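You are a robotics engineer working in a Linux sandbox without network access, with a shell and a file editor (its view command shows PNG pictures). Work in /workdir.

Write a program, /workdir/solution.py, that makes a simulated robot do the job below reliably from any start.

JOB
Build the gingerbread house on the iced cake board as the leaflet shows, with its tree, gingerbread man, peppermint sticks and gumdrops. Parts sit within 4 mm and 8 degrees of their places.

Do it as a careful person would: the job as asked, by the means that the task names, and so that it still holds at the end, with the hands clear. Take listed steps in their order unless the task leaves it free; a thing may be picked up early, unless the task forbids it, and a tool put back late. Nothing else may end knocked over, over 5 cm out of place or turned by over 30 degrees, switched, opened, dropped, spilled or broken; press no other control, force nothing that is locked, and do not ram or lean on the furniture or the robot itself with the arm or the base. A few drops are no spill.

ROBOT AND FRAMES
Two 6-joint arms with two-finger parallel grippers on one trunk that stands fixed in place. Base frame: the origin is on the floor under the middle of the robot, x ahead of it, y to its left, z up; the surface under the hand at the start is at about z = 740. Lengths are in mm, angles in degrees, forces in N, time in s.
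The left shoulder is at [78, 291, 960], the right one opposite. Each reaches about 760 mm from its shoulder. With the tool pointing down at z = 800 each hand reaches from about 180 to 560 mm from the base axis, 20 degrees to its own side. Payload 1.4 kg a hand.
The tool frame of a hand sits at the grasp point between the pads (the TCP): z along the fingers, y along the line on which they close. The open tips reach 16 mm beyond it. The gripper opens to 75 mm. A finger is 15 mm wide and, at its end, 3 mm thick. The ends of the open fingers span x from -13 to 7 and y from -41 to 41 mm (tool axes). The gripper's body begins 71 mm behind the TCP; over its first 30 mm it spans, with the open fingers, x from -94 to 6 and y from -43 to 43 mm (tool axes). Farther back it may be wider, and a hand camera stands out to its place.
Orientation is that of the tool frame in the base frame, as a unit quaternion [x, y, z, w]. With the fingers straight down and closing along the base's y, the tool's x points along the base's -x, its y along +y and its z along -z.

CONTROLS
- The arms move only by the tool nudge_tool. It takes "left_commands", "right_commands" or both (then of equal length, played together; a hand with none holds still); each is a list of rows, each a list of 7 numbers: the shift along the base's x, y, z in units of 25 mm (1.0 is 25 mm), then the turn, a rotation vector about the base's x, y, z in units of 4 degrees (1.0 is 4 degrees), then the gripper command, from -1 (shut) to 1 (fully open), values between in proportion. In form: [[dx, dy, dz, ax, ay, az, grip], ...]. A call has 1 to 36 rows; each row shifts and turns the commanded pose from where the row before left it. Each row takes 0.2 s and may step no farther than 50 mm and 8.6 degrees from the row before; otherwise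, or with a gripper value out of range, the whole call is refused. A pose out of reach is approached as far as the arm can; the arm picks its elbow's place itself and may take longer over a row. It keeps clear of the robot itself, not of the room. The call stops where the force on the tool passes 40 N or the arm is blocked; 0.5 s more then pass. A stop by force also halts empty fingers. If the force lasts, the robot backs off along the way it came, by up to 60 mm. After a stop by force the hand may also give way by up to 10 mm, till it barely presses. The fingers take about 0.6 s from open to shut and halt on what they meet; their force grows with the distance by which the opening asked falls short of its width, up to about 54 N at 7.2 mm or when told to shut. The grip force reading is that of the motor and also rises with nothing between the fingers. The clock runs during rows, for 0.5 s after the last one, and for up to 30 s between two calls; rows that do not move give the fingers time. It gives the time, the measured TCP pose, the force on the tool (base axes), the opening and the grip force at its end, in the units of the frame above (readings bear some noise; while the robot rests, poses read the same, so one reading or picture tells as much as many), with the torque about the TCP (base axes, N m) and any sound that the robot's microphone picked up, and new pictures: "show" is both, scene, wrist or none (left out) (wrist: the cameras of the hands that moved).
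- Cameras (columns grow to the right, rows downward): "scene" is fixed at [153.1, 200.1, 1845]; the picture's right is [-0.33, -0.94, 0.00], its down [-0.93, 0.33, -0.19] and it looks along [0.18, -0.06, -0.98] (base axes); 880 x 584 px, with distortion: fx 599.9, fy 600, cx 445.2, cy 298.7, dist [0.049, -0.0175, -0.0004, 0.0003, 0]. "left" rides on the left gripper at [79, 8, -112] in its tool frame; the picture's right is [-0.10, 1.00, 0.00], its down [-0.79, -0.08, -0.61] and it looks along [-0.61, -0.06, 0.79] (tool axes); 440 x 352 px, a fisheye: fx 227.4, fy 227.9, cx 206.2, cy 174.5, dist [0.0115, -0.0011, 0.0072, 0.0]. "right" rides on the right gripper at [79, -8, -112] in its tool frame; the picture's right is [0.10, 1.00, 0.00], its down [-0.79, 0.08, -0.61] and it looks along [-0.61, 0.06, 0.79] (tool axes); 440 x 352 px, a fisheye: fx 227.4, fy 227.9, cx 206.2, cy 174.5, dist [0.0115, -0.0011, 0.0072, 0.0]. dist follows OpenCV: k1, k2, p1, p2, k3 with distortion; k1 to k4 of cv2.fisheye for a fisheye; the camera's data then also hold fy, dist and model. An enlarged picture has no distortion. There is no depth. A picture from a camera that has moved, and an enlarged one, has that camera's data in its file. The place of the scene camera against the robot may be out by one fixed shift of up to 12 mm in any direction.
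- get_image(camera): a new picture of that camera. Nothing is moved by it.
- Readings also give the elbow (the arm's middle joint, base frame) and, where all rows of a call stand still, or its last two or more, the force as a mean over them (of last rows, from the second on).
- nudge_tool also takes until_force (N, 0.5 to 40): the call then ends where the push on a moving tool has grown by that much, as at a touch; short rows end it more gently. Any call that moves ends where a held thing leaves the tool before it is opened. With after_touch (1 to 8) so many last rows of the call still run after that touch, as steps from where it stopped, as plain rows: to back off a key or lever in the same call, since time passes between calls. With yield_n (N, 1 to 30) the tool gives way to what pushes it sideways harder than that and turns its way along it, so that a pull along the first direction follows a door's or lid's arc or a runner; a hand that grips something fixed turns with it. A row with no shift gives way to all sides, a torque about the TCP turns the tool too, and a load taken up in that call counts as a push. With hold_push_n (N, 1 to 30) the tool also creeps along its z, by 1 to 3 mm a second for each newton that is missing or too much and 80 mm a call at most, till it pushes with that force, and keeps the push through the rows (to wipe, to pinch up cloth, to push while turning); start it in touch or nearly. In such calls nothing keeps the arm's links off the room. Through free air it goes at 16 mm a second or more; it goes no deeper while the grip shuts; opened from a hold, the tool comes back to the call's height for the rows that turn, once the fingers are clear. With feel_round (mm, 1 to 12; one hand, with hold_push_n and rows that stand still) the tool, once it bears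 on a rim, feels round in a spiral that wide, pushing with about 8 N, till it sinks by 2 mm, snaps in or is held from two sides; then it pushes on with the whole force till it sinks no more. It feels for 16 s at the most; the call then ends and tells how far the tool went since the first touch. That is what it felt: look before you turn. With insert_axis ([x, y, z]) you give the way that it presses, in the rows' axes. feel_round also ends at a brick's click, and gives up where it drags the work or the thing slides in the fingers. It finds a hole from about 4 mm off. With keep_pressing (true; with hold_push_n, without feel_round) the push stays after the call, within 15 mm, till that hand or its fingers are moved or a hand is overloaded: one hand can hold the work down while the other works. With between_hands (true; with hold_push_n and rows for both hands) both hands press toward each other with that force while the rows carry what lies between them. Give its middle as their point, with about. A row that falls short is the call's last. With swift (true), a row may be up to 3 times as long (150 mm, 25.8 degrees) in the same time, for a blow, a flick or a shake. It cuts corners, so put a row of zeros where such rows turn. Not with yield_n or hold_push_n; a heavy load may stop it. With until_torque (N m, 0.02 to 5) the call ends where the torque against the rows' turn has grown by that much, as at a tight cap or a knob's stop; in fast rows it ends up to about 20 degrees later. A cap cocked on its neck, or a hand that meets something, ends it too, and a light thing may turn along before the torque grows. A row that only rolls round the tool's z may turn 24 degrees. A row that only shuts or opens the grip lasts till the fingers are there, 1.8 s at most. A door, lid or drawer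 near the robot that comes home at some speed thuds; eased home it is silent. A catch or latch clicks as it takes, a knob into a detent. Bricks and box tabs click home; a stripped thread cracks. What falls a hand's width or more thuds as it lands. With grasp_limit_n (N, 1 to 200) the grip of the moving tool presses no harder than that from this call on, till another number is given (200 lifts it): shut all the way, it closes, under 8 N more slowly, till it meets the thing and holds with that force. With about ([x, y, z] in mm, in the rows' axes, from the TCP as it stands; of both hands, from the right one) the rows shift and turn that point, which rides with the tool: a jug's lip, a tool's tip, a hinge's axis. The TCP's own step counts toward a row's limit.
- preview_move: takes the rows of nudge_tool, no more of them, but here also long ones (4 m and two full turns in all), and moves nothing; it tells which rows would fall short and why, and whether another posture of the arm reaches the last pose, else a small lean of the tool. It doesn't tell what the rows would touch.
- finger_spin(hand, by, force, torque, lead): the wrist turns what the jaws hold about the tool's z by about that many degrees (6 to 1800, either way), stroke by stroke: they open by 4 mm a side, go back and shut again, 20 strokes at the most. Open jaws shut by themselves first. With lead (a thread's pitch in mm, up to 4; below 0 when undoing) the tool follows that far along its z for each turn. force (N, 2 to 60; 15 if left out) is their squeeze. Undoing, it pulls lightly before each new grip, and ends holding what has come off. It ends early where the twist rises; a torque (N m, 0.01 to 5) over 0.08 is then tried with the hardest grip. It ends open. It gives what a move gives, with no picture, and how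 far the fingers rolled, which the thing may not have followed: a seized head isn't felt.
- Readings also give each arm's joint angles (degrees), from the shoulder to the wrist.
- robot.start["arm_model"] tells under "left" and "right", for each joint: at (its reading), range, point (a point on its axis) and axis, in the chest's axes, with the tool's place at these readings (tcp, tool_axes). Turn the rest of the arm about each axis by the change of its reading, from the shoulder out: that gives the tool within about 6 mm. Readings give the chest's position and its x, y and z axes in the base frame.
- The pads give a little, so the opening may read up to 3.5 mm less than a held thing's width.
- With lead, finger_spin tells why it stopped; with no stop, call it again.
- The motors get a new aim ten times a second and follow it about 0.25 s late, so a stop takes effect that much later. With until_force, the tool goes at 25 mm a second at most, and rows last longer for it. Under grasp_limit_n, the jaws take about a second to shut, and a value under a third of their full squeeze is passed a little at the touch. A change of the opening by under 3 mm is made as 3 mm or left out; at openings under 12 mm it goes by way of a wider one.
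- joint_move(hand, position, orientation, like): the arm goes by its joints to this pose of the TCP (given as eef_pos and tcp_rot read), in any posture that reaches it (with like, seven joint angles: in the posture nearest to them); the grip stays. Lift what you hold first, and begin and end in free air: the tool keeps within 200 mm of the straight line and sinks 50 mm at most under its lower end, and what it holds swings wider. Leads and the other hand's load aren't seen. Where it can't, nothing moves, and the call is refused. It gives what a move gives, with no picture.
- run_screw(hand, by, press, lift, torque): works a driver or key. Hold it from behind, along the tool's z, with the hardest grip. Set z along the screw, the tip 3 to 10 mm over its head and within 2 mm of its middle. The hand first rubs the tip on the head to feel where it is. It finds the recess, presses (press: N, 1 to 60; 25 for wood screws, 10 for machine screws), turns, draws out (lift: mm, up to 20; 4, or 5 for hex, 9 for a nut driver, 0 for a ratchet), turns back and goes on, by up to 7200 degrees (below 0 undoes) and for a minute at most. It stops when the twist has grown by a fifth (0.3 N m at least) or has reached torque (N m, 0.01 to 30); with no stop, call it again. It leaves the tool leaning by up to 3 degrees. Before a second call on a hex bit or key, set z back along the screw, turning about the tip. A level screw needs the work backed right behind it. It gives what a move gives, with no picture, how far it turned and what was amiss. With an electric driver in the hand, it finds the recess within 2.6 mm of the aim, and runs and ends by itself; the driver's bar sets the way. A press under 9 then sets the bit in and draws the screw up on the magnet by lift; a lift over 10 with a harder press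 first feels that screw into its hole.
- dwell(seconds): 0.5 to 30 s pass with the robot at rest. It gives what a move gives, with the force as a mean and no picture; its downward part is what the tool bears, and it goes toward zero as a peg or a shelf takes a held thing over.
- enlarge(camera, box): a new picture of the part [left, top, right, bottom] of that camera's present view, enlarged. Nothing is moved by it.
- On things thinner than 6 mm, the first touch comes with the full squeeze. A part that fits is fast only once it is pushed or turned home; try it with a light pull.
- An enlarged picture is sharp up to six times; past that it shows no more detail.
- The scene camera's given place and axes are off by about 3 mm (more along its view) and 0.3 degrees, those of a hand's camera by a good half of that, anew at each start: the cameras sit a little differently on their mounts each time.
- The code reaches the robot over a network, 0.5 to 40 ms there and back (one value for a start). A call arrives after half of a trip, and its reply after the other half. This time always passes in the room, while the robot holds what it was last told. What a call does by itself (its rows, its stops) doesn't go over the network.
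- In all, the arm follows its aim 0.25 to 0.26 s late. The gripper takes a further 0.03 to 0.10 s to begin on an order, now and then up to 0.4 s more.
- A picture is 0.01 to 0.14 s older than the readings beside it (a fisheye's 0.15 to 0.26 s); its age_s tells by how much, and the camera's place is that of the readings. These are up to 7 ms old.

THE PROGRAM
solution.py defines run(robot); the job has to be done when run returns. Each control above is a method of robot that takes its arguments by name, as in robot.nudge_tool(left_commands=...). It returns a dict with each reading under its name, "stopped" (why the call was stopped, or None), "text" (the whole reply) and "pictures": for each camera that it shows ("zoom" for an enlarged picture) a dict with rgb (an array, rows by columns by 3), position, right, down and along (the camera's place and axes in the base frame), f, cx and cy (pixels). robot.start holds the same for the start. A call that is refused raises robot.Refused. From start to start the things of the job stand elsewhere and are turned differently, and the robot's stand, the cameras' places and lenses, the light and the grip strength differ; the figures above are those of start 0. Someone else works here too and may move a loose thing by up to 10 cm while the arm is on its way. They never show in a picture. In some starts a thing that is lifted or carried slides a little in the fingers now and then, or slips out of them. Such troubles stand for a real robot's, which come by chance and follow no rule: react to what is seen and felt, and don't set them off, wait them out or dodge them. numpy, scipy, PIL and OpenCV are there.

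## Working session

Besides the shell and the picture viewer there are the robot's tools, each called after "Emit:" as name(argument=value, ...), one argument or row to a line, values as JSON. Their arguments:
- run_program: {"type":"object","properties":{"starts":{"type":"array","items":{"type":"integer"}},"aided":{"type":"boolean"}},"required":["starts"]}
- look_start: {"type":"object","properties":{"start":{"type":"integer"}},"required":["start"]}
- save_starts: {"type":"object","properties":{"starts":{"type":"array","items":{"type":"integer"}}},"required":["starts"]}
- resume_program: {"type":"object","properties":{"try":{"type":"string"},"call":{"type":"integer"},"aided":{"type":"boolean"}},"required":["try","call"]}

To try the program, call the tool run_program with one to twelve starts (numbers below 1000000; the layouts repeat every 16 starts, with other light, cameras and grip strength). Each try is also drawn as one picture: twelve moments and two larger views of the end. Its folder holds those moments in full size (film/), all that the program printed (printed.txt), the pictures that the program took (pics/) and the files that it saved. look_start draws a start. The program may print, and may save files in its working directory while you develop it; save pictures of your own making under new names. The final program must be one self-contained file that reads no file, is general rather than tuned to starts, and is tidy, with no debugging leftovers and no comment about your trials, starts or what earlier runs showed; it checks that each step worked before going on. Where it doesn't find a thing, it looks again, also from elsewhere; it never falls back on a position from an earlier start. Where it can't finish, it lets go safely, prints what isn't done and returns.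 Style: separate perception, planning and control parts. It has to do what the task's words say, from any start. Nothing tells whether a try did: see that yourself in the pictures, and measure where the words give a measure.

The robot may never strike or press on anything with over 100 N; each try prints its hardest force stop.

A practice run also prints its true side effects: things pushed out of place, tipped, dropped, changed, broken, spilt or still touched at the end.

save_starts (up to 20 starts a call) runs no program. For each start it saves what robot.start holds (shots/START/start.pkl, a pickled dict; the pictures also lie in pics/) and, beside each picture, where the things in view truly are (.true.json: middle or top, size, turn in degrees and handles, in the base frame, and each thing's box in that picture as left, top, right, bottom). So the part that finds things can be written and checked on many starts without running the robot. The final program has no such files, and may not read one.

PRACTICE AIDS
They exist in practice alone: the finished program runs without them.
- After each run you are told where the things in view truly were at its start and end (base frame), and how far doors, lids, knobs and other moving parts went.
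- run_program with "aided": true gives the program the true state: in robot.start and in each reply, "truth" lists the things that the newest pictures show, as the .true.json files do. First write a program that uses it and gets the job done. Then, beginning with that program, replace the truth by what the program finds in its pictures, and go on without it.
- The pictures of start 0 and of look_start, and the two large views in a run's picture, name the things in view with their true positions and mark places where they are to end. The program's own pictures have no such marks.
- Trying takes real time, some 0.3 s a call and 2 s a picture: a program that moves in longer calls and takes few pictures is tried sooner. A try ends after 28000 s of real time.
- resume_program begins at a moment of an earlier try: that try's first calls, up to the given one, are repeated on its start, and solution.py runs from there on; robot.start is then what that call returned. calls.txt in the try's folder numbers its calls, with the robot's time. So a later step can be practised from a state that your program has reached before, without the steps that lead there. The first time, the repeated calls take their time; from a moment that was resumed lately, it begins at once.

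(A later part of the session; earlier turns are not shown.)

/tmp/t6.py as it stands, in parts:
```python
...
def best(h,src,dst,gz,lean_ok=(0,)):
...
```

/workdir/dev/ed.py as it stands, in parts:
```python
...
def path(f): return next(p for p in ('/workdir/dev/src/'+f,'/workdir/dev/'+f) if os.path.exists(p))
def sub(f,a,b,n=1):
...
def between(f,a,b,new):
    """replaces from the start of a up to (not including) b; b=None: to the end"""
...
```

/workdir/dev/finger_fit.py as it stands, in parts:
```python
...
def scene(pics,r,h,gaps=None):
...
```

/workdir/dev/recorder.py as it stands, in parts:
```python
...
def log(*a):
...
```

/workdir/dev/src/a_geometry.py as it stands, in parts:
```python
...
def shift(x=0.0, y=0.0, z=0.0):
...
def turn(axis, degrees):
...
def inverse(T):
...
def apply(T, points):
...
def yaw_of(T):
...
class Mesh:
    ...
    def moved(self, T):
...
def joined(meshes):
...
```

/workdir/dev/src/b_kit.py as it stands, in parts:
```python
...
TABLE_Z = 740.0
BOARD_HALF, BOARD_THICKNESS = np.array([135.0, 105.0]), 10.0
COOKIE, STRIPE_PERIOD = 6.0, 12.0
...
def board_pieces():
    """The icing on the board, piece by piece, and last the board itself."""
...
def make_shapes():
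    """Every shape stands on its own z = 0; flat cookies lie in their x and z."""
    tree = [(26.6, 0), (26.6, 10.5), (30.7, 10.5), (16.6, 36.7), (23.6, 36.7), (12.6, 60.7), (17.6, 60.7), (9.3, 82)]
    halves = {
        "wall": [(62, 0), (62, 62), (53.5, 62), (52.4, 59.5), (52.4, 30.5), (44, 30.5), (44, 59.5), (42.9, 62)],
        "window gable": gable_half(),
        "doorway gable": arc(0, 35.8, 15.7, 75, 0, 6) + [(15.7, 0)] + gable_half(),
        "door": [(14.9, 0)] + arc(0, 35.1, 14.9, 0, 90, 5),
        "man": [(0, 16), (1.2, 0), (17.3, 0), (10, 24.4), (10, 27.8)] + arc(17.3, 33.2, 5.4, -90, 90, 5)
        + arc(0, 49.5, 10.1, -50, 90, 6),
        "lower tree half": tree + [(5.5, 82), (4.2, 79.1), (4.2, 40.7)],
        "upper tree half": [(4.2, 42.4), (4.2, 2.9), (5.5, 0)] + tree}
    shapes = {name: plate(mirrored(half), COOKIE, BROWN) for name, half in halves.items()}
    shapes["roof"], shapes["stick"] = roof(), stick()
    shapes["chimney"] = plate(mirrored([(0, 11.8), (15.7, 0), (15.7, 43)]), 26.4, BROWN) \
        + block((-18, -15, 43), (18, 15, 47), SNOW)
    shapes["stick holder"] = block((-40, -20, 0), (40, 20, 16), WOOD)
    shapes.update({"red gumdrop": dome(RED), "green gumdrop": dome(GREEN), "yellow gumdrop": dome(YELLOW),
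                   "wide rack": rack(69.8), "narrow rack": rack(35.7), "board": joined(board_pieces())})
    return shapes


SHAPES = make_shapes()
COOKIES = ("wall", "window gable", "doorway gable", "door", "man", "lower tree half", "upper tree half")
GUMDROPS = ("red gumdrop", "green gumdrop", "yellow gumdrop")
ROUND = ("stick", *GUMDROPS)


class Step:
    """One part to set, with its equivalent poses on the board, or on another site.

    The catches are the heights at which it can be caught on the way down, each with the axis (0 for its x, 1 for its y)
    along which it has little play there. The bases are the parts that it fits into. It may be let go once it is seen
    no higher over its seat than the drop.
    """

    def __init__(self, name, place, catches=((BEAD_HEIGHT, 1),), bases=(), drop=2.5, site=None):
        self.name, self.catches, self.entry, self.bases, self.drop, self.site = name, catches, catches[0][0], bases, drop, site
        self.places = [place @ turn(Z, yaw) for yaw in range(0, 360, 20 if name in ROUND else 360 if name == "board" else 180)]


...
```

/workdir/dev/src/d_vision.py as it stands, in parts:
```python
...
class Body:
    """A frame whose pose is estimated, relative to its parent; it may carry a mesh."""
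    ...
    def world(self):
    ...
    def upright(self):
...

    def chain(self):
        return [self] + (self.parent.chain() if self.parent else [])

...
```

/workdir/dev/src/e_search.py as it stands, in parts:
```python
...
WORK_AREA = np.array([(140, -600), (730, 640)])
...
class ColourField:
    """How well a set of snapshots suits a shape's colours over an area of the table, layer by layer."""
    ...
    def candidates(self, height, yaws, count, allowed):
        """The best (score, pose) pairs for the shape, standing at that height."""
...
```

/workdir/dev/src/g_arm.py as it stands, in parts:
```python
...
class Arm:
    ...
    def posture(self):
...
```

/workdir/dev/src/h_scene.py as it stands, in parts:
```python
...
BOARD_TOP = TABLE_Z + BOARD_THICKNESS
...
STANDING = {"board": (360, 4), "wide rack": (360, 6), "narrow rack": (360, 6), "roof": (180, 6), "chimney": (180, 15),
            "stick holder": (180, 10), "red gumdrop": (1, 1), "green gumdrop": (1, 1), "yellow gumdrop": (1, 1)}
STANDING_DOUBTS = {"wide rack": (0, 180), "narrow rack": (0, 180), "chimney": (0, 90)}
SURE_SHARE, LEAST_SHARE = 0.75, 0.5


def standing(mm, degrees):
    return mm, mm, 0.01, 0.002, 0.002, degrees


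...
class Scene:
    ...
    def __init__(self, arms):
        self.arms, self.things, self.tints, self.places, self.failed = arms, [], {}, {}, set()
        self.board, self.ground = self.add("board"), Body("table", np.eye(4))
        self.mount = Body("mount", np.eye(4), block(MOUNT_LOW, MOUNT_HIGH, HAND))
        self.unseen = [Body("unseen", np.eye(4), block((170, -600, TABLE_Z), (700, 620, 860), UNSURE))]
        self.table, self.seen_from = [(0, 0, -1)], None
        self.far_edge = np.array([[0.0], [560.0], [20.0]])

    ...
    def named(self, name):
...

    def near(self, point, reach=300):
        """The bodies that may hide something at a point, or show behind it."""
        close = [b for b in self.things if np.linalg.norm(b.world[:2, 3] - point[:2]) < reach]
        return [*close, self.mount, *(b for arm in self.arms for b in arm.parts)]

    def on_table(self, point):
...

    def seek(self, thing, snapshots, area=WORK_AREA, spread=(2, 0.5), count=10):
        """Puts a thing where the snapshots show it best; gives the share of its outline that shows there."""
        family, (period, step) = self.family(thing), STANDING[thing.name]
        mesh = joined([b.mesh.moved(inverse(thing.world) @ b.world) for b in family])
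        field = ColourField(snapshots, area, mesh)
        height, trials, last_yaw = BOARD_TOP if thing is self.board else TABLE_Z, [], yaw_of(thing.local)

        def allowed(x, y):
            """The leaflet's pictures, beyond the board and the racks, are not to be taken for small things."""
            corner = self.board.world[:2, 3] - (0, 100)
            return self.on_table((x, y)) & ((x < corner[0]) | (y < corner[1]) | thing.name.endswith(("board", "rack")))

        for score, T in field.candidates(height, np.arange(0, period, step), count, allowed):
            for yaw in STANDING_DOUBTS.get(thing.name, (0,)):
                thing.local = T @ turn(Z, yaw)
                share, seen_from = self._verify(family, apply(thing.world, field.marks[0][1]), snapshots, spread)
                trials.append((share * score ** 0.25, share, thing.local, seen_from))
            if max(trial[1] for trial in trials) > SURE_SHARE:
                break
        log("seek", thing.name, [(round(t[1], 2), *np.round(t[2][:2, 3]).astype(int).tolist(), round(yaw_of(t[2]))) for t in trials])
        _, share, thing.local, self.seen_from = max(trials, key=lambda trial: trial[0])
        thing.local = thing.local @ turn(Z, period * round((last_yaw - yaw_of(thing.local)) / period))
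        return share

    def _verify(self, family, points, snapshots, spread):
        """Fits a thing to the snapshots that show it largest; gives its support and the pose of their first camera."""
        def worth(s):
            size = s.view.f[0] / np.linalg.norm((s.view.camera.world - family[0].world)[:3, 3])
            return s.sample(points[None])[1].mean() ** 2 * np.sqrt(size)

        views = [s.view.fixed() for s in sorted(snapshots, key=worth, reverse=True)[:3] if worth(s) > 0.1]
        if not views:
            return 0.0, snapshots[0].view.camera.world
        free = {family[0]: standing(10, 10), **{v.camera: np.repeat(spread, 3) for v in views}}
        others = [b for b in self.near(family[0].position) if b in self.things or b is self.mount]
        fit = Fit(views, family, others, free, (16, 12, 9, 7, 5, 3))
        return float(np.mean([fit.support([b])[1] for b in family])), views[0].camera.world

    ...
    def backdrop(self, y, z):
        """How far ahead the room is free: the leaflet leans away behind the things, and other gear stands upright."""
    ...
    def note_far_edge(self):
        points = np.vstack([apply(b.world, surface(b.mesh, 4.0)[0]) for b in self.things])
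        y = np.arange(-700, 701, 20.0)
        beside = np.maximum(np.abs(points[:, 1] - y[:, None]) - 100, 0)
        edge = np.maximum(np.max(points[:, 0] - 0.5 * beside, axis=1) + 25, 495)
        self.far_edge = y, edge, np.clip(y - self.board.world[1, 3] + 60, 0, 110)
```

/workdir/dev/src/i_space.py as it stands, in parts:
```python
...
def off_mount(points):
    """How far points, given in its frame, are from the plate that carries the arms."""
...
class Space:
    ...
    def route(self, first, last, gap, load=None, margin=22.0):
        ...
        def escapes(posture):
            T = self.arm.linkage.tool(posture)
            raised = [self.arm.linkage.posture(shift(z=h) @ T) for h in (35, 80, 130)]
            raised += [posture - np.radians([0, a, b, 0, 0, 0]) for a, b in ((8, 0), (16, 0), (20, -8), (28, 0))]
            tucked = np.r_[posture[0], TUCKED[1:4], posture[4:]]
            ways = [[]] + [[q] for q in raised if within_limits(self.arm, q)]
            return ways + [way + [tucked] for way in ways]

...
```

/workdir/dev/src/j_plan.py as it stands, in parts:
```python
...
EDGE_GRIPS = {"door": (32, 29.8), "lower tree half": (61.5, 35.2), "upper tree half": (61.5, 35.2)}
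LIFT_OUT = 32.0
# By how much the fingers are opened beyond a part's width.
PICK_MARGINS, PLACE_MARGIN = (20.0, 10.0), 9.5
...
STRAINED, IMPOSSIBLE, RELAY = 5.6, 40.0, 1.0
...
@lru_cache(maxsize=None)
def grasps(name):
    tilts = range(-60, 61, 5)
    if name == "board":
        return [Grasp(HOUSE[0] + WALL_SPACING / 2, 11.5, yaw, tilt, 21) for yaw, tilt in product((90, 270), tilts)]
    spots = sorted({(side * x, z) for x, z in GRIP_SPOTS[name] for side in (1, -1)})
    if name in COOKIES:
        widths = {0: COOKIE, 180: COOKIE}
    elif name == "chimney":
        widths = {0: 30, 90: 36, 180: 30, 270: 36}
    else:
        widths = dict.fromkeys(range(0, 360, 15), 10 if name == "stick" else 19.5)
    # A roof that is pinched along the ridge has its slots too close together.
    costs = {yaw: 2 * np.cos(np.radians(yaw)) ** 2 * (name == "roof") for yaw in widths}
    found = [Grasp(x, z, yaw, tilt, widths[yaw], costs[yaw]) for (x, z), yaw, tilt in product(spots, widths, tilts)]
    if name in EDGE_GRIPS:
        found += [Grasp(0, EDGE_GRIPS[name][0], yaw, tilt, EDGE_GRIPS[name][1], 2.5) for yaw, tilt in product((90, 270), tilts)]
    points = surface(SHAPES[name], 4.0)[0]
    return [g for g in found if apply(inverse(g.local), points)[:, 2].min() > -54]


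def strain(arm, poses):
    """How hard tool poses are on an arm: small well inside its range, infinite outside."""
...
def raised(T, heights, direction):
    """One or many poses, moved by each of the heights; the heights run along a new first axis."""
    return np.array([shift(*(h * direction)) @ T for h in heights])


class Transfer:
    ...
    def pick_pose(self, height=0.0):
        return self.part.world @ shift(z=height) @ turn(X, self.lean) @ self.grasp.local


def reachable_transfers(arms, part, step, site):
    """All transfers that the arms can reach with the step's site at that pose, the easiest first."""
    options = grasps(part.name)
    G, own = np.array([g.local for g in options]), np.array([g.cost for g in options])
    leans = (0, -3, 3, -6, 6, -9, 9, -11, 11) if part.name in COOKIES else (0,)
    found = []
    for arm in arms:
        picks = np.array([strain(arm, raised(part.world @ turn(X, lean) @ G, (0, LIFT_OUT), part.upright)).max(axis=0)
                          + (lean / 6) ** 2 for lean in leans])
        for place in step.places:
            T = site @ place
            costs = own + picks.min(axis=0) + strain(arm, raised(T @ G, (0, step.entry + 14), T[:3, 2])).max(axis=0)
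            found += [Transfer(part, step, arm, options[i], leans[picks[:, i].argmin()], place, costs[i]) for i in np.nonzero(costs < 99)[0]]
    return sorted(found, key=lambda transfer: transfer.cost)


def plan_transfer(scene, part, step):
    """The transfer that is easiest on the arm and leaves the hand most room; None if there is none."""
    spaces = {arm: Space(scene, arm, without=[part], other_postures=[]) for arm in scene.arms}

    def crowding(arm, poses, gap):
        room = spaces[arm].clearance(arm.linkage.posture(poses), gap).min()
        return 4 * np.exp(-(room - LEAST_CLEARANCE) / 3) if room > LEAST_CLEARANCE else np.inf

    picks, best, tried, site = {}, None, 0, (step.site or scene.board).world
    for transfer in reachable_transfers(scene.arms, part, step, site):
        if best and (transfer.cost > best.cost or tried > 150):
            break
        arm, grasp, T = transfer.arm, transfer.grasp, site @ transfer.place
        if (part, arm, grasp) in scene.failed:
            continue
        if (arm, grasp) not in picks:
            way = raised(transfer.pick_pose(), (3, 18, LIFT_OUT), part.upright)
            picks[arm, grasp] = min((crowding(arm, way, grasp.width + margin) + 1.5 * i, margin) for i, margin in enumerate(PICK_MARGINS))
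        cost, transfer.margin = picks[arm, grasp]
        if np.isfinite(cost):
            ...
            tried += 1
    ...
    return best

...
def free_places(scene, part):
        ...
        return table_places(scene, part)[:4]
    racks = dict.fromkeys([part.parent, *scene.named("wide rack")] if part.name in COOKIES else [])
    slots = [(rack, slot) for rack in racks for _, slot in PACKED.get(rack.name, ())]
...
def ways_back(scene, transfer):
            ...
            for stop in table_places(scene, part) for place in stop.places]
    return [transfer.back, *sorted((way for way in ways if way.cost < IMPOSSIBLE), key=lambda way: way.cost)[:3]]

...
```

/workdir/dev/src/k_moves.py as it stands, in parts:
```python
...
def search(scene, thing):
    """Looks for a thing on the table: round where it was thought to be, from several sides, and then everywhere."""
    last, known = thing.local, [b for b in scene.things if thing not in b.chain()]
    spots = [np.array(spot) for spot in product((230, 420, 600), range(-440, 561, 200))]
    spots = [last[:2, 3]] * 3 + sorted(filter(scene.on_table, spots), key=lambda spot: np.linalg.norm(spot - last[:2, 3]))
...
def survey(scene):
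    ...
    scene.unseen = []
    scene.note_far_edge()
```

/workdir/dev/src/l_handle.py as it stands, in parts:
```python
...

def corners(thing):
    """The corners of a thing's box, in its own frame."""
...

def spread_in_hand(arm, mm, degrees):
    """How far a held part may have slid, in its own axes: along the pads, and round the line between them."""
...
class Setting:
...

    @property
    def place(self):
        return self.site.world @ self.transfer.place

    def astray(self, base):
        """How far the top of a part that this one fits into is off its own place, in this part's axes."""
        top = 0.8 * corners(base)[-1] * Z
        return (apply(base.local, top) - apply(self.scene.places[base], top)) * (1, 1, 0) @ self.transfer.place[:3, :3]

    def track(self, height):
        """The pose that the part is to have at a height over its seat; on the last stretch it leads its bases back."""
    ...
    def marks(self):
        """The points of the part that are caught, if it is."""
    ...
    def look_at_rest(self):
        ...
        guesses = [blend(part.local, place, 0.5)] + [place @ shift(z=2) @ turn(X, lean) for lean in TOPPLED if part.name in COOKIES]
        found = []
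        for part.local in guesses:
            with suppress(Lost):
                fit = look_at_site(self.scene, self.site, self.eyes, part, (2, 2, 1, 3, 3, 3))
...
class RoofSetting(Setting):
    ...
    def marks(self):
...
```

```bash
cd /workdir/dev; cat plan2.py plan_test.py ed.py; cat /tmp/gum.py; ls; cat recorder.py 2>/dev/null | head -150
```

```text
from plan_test import *
for s in map(int,sys.argv[1:]):
    S=truth_scene(s); t0=time.time(); r=whole(S); print(s,f'{time.time()-t0:.0f}s',S.board.local[:2,3].round(),round(yaw_of(S.board.local)),r[2],flush=True)
from truth import *
from j_plan import *
import time
def truth_scene(s,offsets=None):
    start=pickle.load(open(f'/workdir/shots/{s}/start.pkl','rb'))
    class R: pass
    r=R(); r.start=start
    S=Scene([Arm(r,h) for h in ('left','right')]); B=truth_world(layout(s))
    for b in B.values(): b.name=b.kind
    S.things=list(B.values()); S.board=B['board']
    y=S.add('yellow gumdrop'); y.local=shift(260,-350,740)
    S.note_far_edge(); S.unseen=[]
    if offsets is not None:
        for a in S.arms: a.offsets=np.radians(offsets)
    return S
def whole(S):
    out=[]; keep=[(b,b.parent,b.local) for b in S.things]; bad=0; worst=0
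    for steps in leaflet():
        plan=plan_group(S,steps)
        for t in plan:
            g=t.grasp.local; tilt=np.degrees(np.arccos(-g[2,2])); worst=max(worst,t.cost-(4 if 'gum' in t.step.name else 0))
            out.append(f'{t.step.name[:3]}:{t.arm.hand[0]}{t.cost:.1f}/{tilt:.0f}'+(f'/l{t.lean}' if t.lean else '')+('E' if t.grasp.width==35.2 else ''))
            t.part.parent=S.board; t.part.local=t.last.place; out[-1]+='R'*(t.last is not t)
        for step in steps:
            if step not in [t.last.step for t in plan]:
                out.append(f'{step.name[:3]}:NONE'); part=S.loose(step.name)[0]; part.parent=S.board; part.local=step.places[0]; bad+=1
    for b,p,l in keep: b.parent,b.local=p,l
    return bad,worst,' '.join(out)
if __name__=='__main__':
  for s in map(int,sys.argv[1:]):
    S=truth_scene(s); t0=time.time(); r=whole(S); print(s,f'{time.time()-t0:.0f}s',r[2])
    if r[0] or r[1]>5:
        B=S.board.local
        for dx,dy,a in ((-45,0,0),(-40,20,20),(-40,20,-20),(-40,-20,20),(-40,-20,-20)):
            S.board.local=shift(dx,dy)@B@turn(Z,a); r=whole(S); print('    ',dx,dy,a,r[0],round(r[1],1),[w for w in r[2].split() if 'NONE' in w])
import os
def path(f): return next(p for p in ('/workdir/dev/src/'+f,'/workdir/dev/'+f) if os.path.exists(p))
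def sub(f,a,b,n=1):
    f=path(f)
    s=open(f).read(); assert s.count(a)>=1,(f,a); open(f,'w').write(s.replace(a,b) if n==0 else s.replace(a,b,n))
def between(f,a,b,new):
    """replaces from the start of a up to (not including) b; b=None: to the end"""
    f=path(f)
    s=open(f).read(); i=s.index(a); j=len(s) if b is None else s.index(b,i+1); open(f,'w').write(s[:i]+new+s[j:])
from plan_test import *
for s,xy in ((5,(168,-210)),(4,(198,-120))):
    S=truth_scene(s); y=S.named('yellow gumdrop')[0]; y.local=shift(*xy,740)
    step=leaflet()[9][0]
    for arm in S.arms:
        sp=Space(S,arm,without=[y],other_postures=[]); rows=[]
        for g in grasps(y.name):
            T=y.world@g.local; c=strain(arm,raised(T,(0,LIFT_OUT),Z)).max()
            if np.isfinite(c):
                q=arm.linkage.posture(raised(T,(3,18,32),Z)); room=[sp.clearance(q,29.5)]
                eye=apply(raised(T,(0,10,45,70),Z)@arm.camera.local,np.zeros(3)) if 0 else (raised(T,(0,10,45,70),Z)@arm.camera.local)[:,:3,3]
                vis=[off_mount(np.linspace(e,y.position+(0,0,12),40)).min() for e in eye]
                rows.append((room[0].min(),c,T[:3,2].round(2),T[:3,0].round(2),room[0].round(),np.round(vis)))
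        print(s,arm.hand,len(rows))
        for r in sorted(rows,key=lambda r:-r[0])[:8]: print('  ',*[np.round(v,1) for v in r])
        print('  visible')
        for r in sorted([r for r in rows if r[-1].min()>3],key=lambda r:-r[0])[:5]: print('  ',*[np.round(v,1) for v in r])
bak
base0.py
boardP.pkl
board_fit.py
build.py
calib.pkl
calib2.pkl
calib_fit.py
dbg.py
ed.py
ev.py
fake.py
fingerP.pkl
finger_fit.py
fric.py
fz.py
grips.py
jl.py
lg.sh
lint.py
looks.py
partsP.pkl
parts_param.py
plan2.py
plan3.py
plan4.py
plan5.py
plan_test.py
py
recorder.py
replay.py
rerun.py
shape.py
sheet.py
src
state.py
survey_test.py
tools.py
tr.py
truth.py
z13.pkl
z5.pkl
z6.pkl


# ---------------- development only ----------------
import pickle as _pickle, sys as _sys, traceback as _tb, time as _time
class _Recorder:
    def __init__(s, robot):
        s._r, s.start, s.Refused, s.n = robot, robot.start, robot.Refused, 0
        s._f = open('calls.pkl', 'wb'); s._dump('start', {}, robot.start); s.clock = 0; s.base = 0; s.truth = robot.start.get('truth')
    def _dump(s, name, args, reply):
        light = dict(reply)
        if 'pictures' in light: light['pictures'] = {k: {a: b for a, b in p.items() if a != 'rgb'} for k, p in light['pictures'].items()}
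        _pickle.dump((s.n, name, args, light), s._f); s._f.flush()
    def __getattr__(s, name):
        def call(**args):
            s.n += 1
            reply = getattr(s._r, name)(**args); s._dump(name, args, reply); s.clock = reply.get('clock', s.clock)
            if reply.get('truth'):
                t = reply['truth']; t = t['things'] if isinstance(t, dict) else t; names = {x['name'] for x in t}
                old = s.truth or []; old = old['things'] if isinstance(old, dict) else old
                s.truth = t + [x for x in old if sum(y['name'] == x['name'] for y in t) < sum(y['name'] == x['name'] for y in old) and all(np.linalg.norm(np.subtract(y['centre'], x['centre'])) > 6 or y['name'] != x['name'] or ('tree' in x['name'] and abs((y['yaw'] - x['yaw'] + 90) % 180 - 90) > 45) for y in t)]
            return reply
        return call
_LOG = None; _ROBOT = None
def _f(a):
    if isinstance(a, (float, np.floating)): return f'{a:.2f}'
    if isinstance(a, np.ndarray): return '[' + ' '.join(f'{v:.1f}' for v in a.ravel()) + ']'
    if isinstance(a, (list, tuple)): return '(' + ','.join(_f(v) for v in a) + ')'
    return str(a)
def log(*a):
    print(f'[{_ROBOT.n} {_ROBOT.clock:.0f}s]', *map(_f, a), file=_LOG, flush=True)
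def degrees_of(T):
    v = pose_twist(T); v[3:] = np.degrees(v[3:]); return v
_SCENE = None
_view_init = View.__init__
def _numbered(s, picture, camera):
    _view_init(s, picture, camera); s.n = _ROBOT.n if _ROBOT else 0
View.__init__ = _numbered
def _bodies():
    return [*_SCENE.things, _SCENE.mount, *(b for a in _SCENE.arms for b in (*a.parts, a.camera))]
def show(fit, views):
    import os
    B = _bodies(); ix = lambda b: B.index(b) if b in B else None
    with open('looks.pkl', 'ab') as f:
        _pickle.dump(dict(n=_ROBOT.n, bodies=[(b.name, b.local, ix(b.parent), _SCENE.places.get(b)) for b in B], views=[(v.n, ix(v.camera)) for v in views],
                          free=[ix(b) for b in fit.free], start=fit.start, prior=np.diag(fit.prior) ** -0.5, watched=sorted({ix(o.body) for o in fit.outlines}), truth=_ROBOT.truth,
                          tints=[_SCENE.tints.get(a) for a in _SCENE.arms]), f)
    os.makedirs('fits', exist_ok=True); ims = []
    for view in views:
        im = np.clip(view.rgb[..., ::-1] * (150 / max(np.percentile(view.rgb, 80), 30)), 0, 255).astype('u1').copy()
        for o in fit.outlines:
            if o.view is not view: continue
            px = view.pixels(apply(inverse(view.camera.world) @ o.body.world, o.points))
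            for p, mi, w in zip(px, o.misses(), o.weight):
                if np.isfinite(p).all() and np.abs(p).max() < 2000:
                    cv2.circle(im, tuple(np.round(p * 16).astype(int).tolist()), 14, (0, 255, 0) if w > 0.3 and abs(mi) < 1.8 else (0, 0, 255), -1, cv2.LINE_AA, 4)
        pad = np.zeros((440, 440, 3), 'u1'); pad[:im.shape[0], :im.shape[1]] = im[:440, :440]; ims.append(pad)
    cv2.imwrite(f'fits/{_ROBOT.n:04d}.jpg', np.hstack(ims))
def true_place(part, transfer):
    if getattr(getattr(transfer, "step", None), "site", None): return None
    t = _ROBOT.truth
    if not t: return None
    t = t['things'] if isinstance(t, dict) else t
    b = [x for x in t if 'board' in x['name']]
    if b: _ROBOT.board = b[0]
    b = _ROBOT.board; B = inverse(shift(*b['centre'][:2], 750) @ turn(Z, b['yaw'])); c = apply(transfer.place, corners(part).mean(axis=0))
    key = part.name.split()[-1] if 'tree' not in part.name else 'tree'
    t = [x for x in t if key in x['name']]
    if not t: return None
    x = min(t, key=lambda x: np.linalg.norm(apply(B, x['centre']) - c))
    return transfer.place[:3, :3].T @ (apply(B, x['centre']) - c), int((x['yaw'] - b['yaw'] + 45) % 90 - 45), x['tilt']
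def true_all(scene):
    class T: pass
    out = []
    for part, place in scene.places.items():
        T.place = place; t = true_place(part, T)
        out.append(f"\n    {part.name}: {_f(t)}")
    return ''.join(out)
def _key(r):
    return np.r_[r['left_eef_pos'], r['right_eef_pos'], r['left_joint angles'], r['right_joint angles'], r['clock'] / 10]
def checkpoint(scene):
    reply = _ROBOT.dwell(seconds=0.5)
    state = dict(things=[(b.name, b.local, scene.things.index(b.parent) if b.parent in scene.things else None, scene.places.get(b)) for b in scene.things],
                 arms=[(a.aim, a.offsets, a.bias, a.sag, a.opening, a.camera.local, scene.tints[a]) for a in scene.arms], far=scene.far_edge, table=scene.table, mount=scene.mount.local,
                 start=_ROBOT.first, n=_ROBOT.n, truth=_ROBOT.truth, extra={k: v for k, v in scene.__dict__.items() if k in ('board_start',)})
    _pickle.dump(state, open(f'state_{_ROBOT.n}.pkl', 'wb')); np.save(f'state_{_ROBOT.n}.npy', _key(reply)); log('STATE', _ROBOT.n, 'cpu', _time.process_time())
_STATE = None
def _resume(robot):
    global _STATE
    import glob
    robot.first = robot.start
    if robot.start['clock'] < 1: return
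    d, f = min((np.linalg.norm(np.load(f) - _key(robot.start)), f) for f in sorted(glob.glob('/workdir/runs/*/state_*.npy'), reverse=True))
    _STATE = _pickle.load(open(f[:-3] + 'pkl', 'rb')); robot.first = _STATE['start']; robot.n = _STATE['n']; robot.truth = _STATE['truth']
    robot.now, robot.start = robot.start, robot.first
    log('resumed', f, d)
def resumed(scene):
    global _SCENE
    state, _SCENE = _STATE, scene
    if not state: return None
    scene.things = [Body(n, T, SHAPES[n]) for n, T, p, _ in state['things']]; scene.board = scene.things[0]; scene.unseen = []; scene.far_edge = state['far']
    scene.table, scene.mount.local = state['table'], state['mount']; scene.__dict__.update(state['extra'])
    for b, (n, T, p, place) in zip(scene.things, state['things']):
        b.parent = None if p is None else scene.things[p]
        if place is not None: scene.places[b] = place
    for a, s in zip(scene.arms, state['arms']):
        a.aim, a.offsets, a.bias, a.sag, a.opening, a.camera.local, scene.tints[a] = s; a._note(_ROBOT.now); a.wanted = a.read
    return scene
_survey, _leaflet, _build = survey, leaflet, build
def survey(scene):
    if not resumed(scene): _survey(scene)
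def leaflet():
    if not _SCENE: return _leaflet()
    return [[s for s in g if not any(b.name == s.name and any(np.allclose(place, p) for p in s.places) for b, place in _SCENE.places.items())] for g in _leaflet()]
def build(scene, steps):
    checkpoint(scene); return _build(scene, steps)
_run = run
def run(robot):
    global _LOG, _ROBOT
    np.set_printoptions(suppress=True, precision=2, linewidth=200)
    _ROBOT = _Recorder(robot); _LOG = open('log.txt', 'w')
    _resume(_ROBOT)
    try: _run(_ROBOT)
    except Exception:
        _tb.print_exc(file=_LOG); _LOG.flush(); print("CRASH", _tb.format_exc().splitlines()[-1])
```

```bash
cd /workdir/dev; cp -r src bak/src_ctx13; cat > /tmp/e1.py <<'EOF'
import sys; sys.path.insert(0,'/workdir/dev')
from ed import *
# ---- kit
sub('b_kit.py','''"board": joined(board_pieces())})''','''"board": joined(board_pieces()),
                   "icing": joined(board_pieces()[:-1])})''')
sub('b_kit.py','''        self.places = [place @ turn(Z, yaw) for yaw in range(0, 360, 20 if name in ROUND else 360 if name == "board" else 180)]''',
'''        any_way_round = name in ROUND or (site and site.name == "table")
        self.places = [place @ turn(Z, yaw) for yaw in range(0, 360, 20 if any_way_round else 360 if name == "board" else 180)]''')
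sub('b_kit.py','''ROUND = ("stick", *GUMDROPS)
''','''ROUND = ("stick", *GUMDROPS)


def tipped(name, axis, degrees):
    """The pose of a shape that has tipped over and lies with its middle over the origin."""
    points = apply(turn(axis, degrees), SHAPES[name].triangles.reshape(-1, 3))
    low, high = points.min(axis=0), points.max(axis=0)
    return shift(*(-(low + high)[:2] / 2), -low[2]) @ turn(axis, degrees)


# How the parts that can be taken up again after a fall may lie.
LYING = {"chimney": [tipped("chimney", Y, 87), tipped("chimney", X, 87.6)], "stick": [tipped("stick", Y, 90)],
         **{name: [tipped(name, Y, 94)] for name in GUMDROPS}}
''')
# ---- vision
sub('d_vision.py','''    def chain(self):''','''    @property
    def lies(self):
        return self.parent is None and self.upright[2] < 0.5

    def corners(self):
        """The corners of its box, in its own frame."""
        points = self.mesh.triangles.reshape(-1, 3)
        return np.array(list(product(*zip(points.min(axis=0), points.max(axis=0)))))

    def chain(self):''')
between('l_handle.py','def corners(thing):','def spread_in_hand','')
import re
for f in ('l_handle.py','recorder.py'):
    p=path(f); s=open(p).read(); s=re.sub(r'corners\(((?:self\.)?(?:part|base))\)',r'\1.corners()',s); open(p,'w').write(s)
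# ---- scene
sub('h_scene.py','''STANDING_DOUBTS = {"wide rack": (0, 180), "narrow rack": (0, 180), "chimney": (0, 90)}
SURE_SHARE, LEAST_SHARE = 0.75, 0.5


def standing(mm, degrees):
    return mm, mm, 0.01, 0.002, 0.002, degrees
''','''STANDING_DOUBTS = {"wide rack": (0, 180), "narrow rack": (0, 180)}
# Shares of a thing's outline: with which no better fit need be sought, with which it is sure to be the thing, and so on.
FULL_SHARE, SURE_SHARE, LEAST_SHARE, FAINT_SHARE = 0.9, 0.75, 0.62, 0.25


def resting(thing, mm, degrees):
    """The spread, in its own axes, of a thing that may shift over the table and turn on it."""
    up = np.abs(thing.world[2, :3]) > 0.7
    return np.r_[np.where(up, 0.01, mm), np.where(up, degrees, 0.002)]
''')
sub('h_scene.py','''self.arms, self.things, self.tints, self.places, self.failed = arms, [], {}, {}, set()''',
 '''self.arms, self.things, self.tints, self.places, self.failed, self.fallen = arms, [], {}, {}, set(), set()''')
between('h_scene.py','    def seek(self, thing','    def _verify','''    def may_be_at(self, thing, x, y):
        """The leaflet's pictures, beyond the board and the racks, are not to be taken for small things."""
        corner = self.board.world[:2, 3] - (0, 100)
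        short_of_leaflet = (x < corner[0]) | (y < corner[1]) | ((x < self.backdrop(y, TABLE_Z)) & (not self.unseen))
        return self.on_table((x, y)) & (short_of_leaflet | thing.name.endswith(("board", "rack")))

    def level_of(self, thing, point):
        """The height of a loose thing's foot, if it is at this point."""
        over_board = np.all(np.abs(apply(inverse(self.board.world), point)[:2]) < BOARD_HALF)
        return BOARD_TOP if thing is self.board or (over_board and thing in self.fallen) else TABLE_Z

    def seek(self, thing, snapshots, area=WORK_AREA, spread=(2, 0.5), count=10):
        """Puts a thing where the snapshots show it best; gives the share of its outline that shows there."""
        rests = [(np.eye(4), *STANDING[thing.name])] if thing.name in STANDING else []
        rests += [(rest, 360, 15) for rest in LYING.get(thing.name, ()) if thing in self.fallen]
        last_yaw, trials = yaw_of(thing.local), []
        for rest, period, step in rests:
            trials += self._trials(thing, rest, np.arange(0, period, step), snapshots, area, spread, count)
        log("seek", thing.name, [(round(t[1], 2), *np.round(t[2][:2, 3]).astype(int).tolist(), round(yaw_of(t[2])), int(t[2][2, :3].__abs__().argmax())) for t in sorted(trials, key=lambda t: -t[0])[:6]], len(trials))
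        _, share, thing.local, self.seen_from = max(trials, key=lambda trial: trial[0])
        if not thing.lies:
            period = STANDING[thing.name][0]
            thing.local = thing.local @ turn(Z, period * round((last_yaw - yaw_of(thing.local)) / period))
        return share

    def _trials(self, thing, rest, yaws, snapshots, area, spread, count):
        """Fits of a thing that rests in one way: where its colours show; a small one also at all turns round the best."""
        family, trials, scatter = self.family(thing), [], np.random.default_rng(0)
        field = ColourField(snapshots, area, joined([b.mesh.moved(rest @ inverse(thing.world) @ b.world) for b in family]))

        def try_at(T, weight):
            T = shift(z=self.level_of(thing, T[:3, 3]) - T[2, 3]) @ T
            thing.local = T @ rest
            share, seen_from = self._verify(family, apply(T, field.marks[0][1]), snapshots, spread)
            trials.append((share * weight, share, thing.local, seen_from))

        level = self.level_of(thing, np.zeros(3))
        for score, T in field.candidates(level, yaws, count, lambda x, y: self.may_be_at(thing, x, y)):
            for yaw in STANDING_DOUBTS.get(thing.name, (0,)):
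                try_at(T @ turn(Z, yaw), score ** 0.25)
            if max(trial[1] for trial in trials) > SURE_SHARE:
                break
        for yaw in scatter.permutation(np.arange(0, 360, 15)) if thing.name in LYING and len(yaws) > 1 else ():
            merit, share, local, _ = max(trials, key=lambda trial: trial[0])
            if FAINT_SHARE < share < FULL_SHARE:
                try_at(local @ inverse(rest) @ shift(*scatter.normal(0, 4, 2)) @ turn(Z, yaw), merit / share)
        return trials

''')
sub('h_scene.py','free = {family[0]: standing(10, 10),','free = {family[0]: resting(family[0], 10, 10),')
sub('h_scene.py','''        self.far_edge = y, edge, np.clip''','''        edge = edge if self.unseen else np.maximum(edge, self.far_edge[1])
        self.far_edge = y, edge, np.clip''')
sub('k_moves.py','''    scene.unseen = []
    scene.note_far_edge()''','''    scene.note_far_edge()
    scene.unseen = []''')
# ---- space
sub('i_space.py','''            raised = [self.arm.linkage.posture(shift(z=h) @ T) for h in (35, 80, 130)]
''','''            raised = [self.arm.linkage.posture(shift(z=h) @ T) for h in (35, 80, 130)]
            raised += [self.arm.linkage.posture(T @ shift(z=-70))]
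''')
# ---- plan
sub('j_plan.py','''LIFT_OUT = 32.0''','''# How far over its axis a lying part is taken, so that the fingertips have room.
LYING_LIFT = {"stick": 5.0, "chimney": 0.0, **dict.fromkeys(GUMDROPS, 3.0)}
LIFT_OUT = 32.0''')
sub('j_plan.py','def grasps(name):','def grasps(name, lying=False):')
sub('j_plan.py','''    if name in COOKIES:
        widths = {0: COOKIE''','''    if lying:
        spots = [(-LYING_LIFT[name], z) for _, z in spots]
    if name in COOKIES:
        widths = {0: COOKIE''')
sub('j_plan.py','dict.fromkeys(range(0, 360, 15), 10 if','dict.fromkeys(range(0, 360, 180 if lying else 15), 10 if')
sub('j_plan.py','''    return np.array([shift(*(h * direction)) @ T for h in heights])
''','''    moved = np.array([T] * len(heights))
    moved[..., :3, 3] += np.multiply.outer(heights, np.broadcast_to(direction, T[..., :3, 3].shape))
    return moved


def way_out(part, T):
    """The direction in which the tool, at one or many poses, lifts a part; a gumdrop may stand close under the mount."""
    if part.parent:
        return part.upright
    return -T[..., :3, 2] if part.name in GUMDROPS and not part.lies else Z
''')
sub('j_plan.py','''        return self.part.world @ shift(z=height) @ turn(X, self.lean) @ self.grasp.local
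''','''        T = self.part.world @ turn(X, self.lean) @ self.grasp.local
        return shift(*(height * way_out(self.part, T))) @ T

    @property
    def way_out(self):
        return way_out(self.part, self.pick_pose())
''')
sub('j_plan.py','options = grasps(part.name)','options = grasps(part.name, part.lies)')
sub('j_plan.py','''        picks = np.array([strain(arm, raised(part.world @ turn(X, lean) @ G, (0, LIFT_OUT), part.upright)).max(axis=0)
                          + (lean / 6) ** 2 for lean in leans])
''','''        picks = np.array([strain(arm, raised(T, (0, LIFT_OUT), way_out(part, T))).max(axis=0) + (lean / 6) ** 2
                          for lean, T in zip(leans, poses)])
''')
sub('j_plan.py','''    found = []
    for arm in arms:
        picks''','''    found, poses = [], [part.world @ turn(X, lean) @ G for lean in leans]
    for arm in arms:
        picks''')
sub('j_plan.py','''def plan_transfer(scene, part, step):''','''def hidden_share(scene, transfer):
    """How much of a part the mount hides from the camera of the hand that comes for it."""
    eyes = (raised(transfer.pick_pose(), (0, 45, 100), transfer.way_out) @ transfer.arm.camera.local)[:, None, :3, 3]
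    rays = np.linspace(eyes, apply(transfer.part.world, transfer.part.corners()), 30)
    return np.mean(off_mount(apply(inverse(scene.mount.world), rays)).min(axis=0) < 4)


def plan_transfer(scene, part, step):''')
sub('j_plan.py','''            way = raised(transfer.pick_pose(), (3, 18, LIFT_OUT), part.upright)
            picks[arm, grasp] = min((crowding(arm, way, grasp.width + margin) + 1.5 * i, margin) for i, margin in enumerate(PICK_MARGINS))
''','''            way, unseen = raised(transfer.pick_pose(), (3, 18, LIFT_OUT), transfer.way_out), 8 * hidden_share(scene, transfer)
            picks[arm, grasp] = min((crowding(arm, way, grasp.width + margin) + 1.5 * i + unseen, margin)
                                    for i, margin in enumerate(PICK_MARGINS))
''')
sub('j_plan.py','''    return [transfer.back, *sorted((way for way in ways if way.cost < IMPOSSIBLE), key=lambda way: way.cost)[:3]]''',
'''    easiest = sorted((way for way in ways if way.cost < IMPOSSIBLE), key=lambda way: way.cost)[:3]
    return [transfer.back, *easiest] if transfer.back else easiest''')
sub('j_plan.py','''    racks = dict.fromkeys([part.parent, *scene.named("wide rack")] if part.name in COOKIES else [])''','''    racks = dict.fromkeys([part.parent, *scene.named("wide rack")] if part.name in COOKIES else [])''')
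# ---- moves
sub('k_moves.py','''    last, known = thing.local, [b for b in scene.things if thing not in b.chain()]
''','''    last, known = thing.local, scene.landmarks(thing)
''')
sub('h_scene.py','''    def near(self, point''','''    def landmarks(self, thing):
        """What is not to be taken for a thing that is sought; it may lie on the board's bare top."""
        others = [b for b in self.things if thing not in b.chain()]
        return [Body("icing", b.world, SHAPES["icing"]) if b is self.board else b for b in others]

    def near(self, point''')
EOF
./py /tmp/e1.py; cat py; grep -n "standing(" src/*.py *.py | head -20; cat looks.py; cat /tmp/seeks.py | head -30
```

```text
#!/bin/bash
PYTHONPATH=/workdir/dev:/workdir/dev/src:$PYTHONPATH OMP_NUM_THREADS=1 OPENBLAS_NUM_THREADS=1 exec python "$@"
src/l_handle.py:69:    free = {arm.tool: HAND_SPREAD * (1.6 if mm > 8 else 1), root: standing(mm, degrees)}
src/l_handle.py:205:        free[site] = standing(1.0, 0.3) if site is scene.board else standing(3.0, 2.0)
"""the looks of a run, restored with the present models"""
from replay import *
from l_handle import *
from tools import grid,rectify,bgr
from dbg import draw
class Look:
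    def __init__(s,d,calls,L):
        s.n,s.truth,s.run,s.tints=L['n'],L['truth'],d,L.get('tints'); s.bodies=[]; side=1
        for name,T,p,place in L['bodies']:
            mesh=SHAPES.get(name)
            if name=='mount': mesh=block(MOUNT_LOW,MOUNT_HIGH,HAND)
            if name.endswith(' hand'): mesh=PALM
            if name=='finger': mesh=FINGERS[side]; side=-side
            if name=='link': mesh=block((-36,-36,-30),(36,36,280),UNSURE)
            b=Body(name,T,mesh); b.kind=name; b.place=place; s.bodies.append(b)
        for b,(_,_,p,_) in zip(s.bodies,L['bodies']): b.parent=None if p is None else s.bodies[p]
        s._v=[(calls[n],c) for n,c in L['views']]; s._views=None
        s.freeb=[s.bodies[i] for i in L['free']]; s.start=L['start']; s.after=[b.local for b in s.freeb]
        pr=L['prior'].reshape(-1,6).copy(); pr[:,3:]=np.degrees(pr[:,3:]); s.free=dict(zip(s.freeb,pr))
        s.watched=[s.bodies[i] for i in L['watched']]; s.others=[b for b in s.bodies if b.mesh]; s.board=s.bodies[0]
    @property
    def views(s):
        if s._views is None: s._views=[View(list(full(s.run,c)['pictures'].values())[0],s.bodies[k]) for c,k in s._v]
        return s._views
    def rewind(s):
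        for b,T in zip(s.freeb,s.start): b.local=T
    def named(s,name): return [b for b in s.bodies if b.name==name]
def looks(run):
    d,c=calls(run); c={x[0]:x for x in c}; out={}
    with open(d+'/looks.pkl','rb') as f:
        while True:
            try: L=pickle.load(f)
            except (EOFError,pickle.UnpicklingError): break
            out[L['n']]=Look(d,c,L)
    return out
def flat(view,T,ur,vr,s=5,**k):
    """a view rectified onto the xy plane of T"""
    C=view.camera.world; z=dict(rgb=view.rgb,position=C[:3,3],right=C[:3,0],down=C[:3,1],along=C[:3,2],f=view.f[0],cx=view.centre[0],cy=view.centre[1])
    return rectify(z,T[:3,3],T[:3,0],T[:3,1],ur,vr,s,**k)
def deg(T):
    v=pose_twist(T); v[3:]=np.degrees(v[3:]); return np.round(v,1)
np.set_printoptions(suppress=True,precision=2,linewidth=200)
import re,glob,sys
for f in sorted(glob.glob('/workdir/runs/038_*/log.txt')):
    out=[]
    for l in open(f):
        m=re.match(r'\[(\d+) \d+s\] seek (.*?) \(\((.*)',l)
        if m and int(m[1])<95:
            t=re.findall(r'([\d.]+),(-?\d+),(-?\d+),(-?\d+)',m[3])
            b=max(t,key=lambda x:float(x[0]))
            out.append(f'{m[2][:6]} {b[0]}/{len(t)}')
    print(f[-18:-8],' | '.join(o for o in out if not o.startswith('board')))
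```

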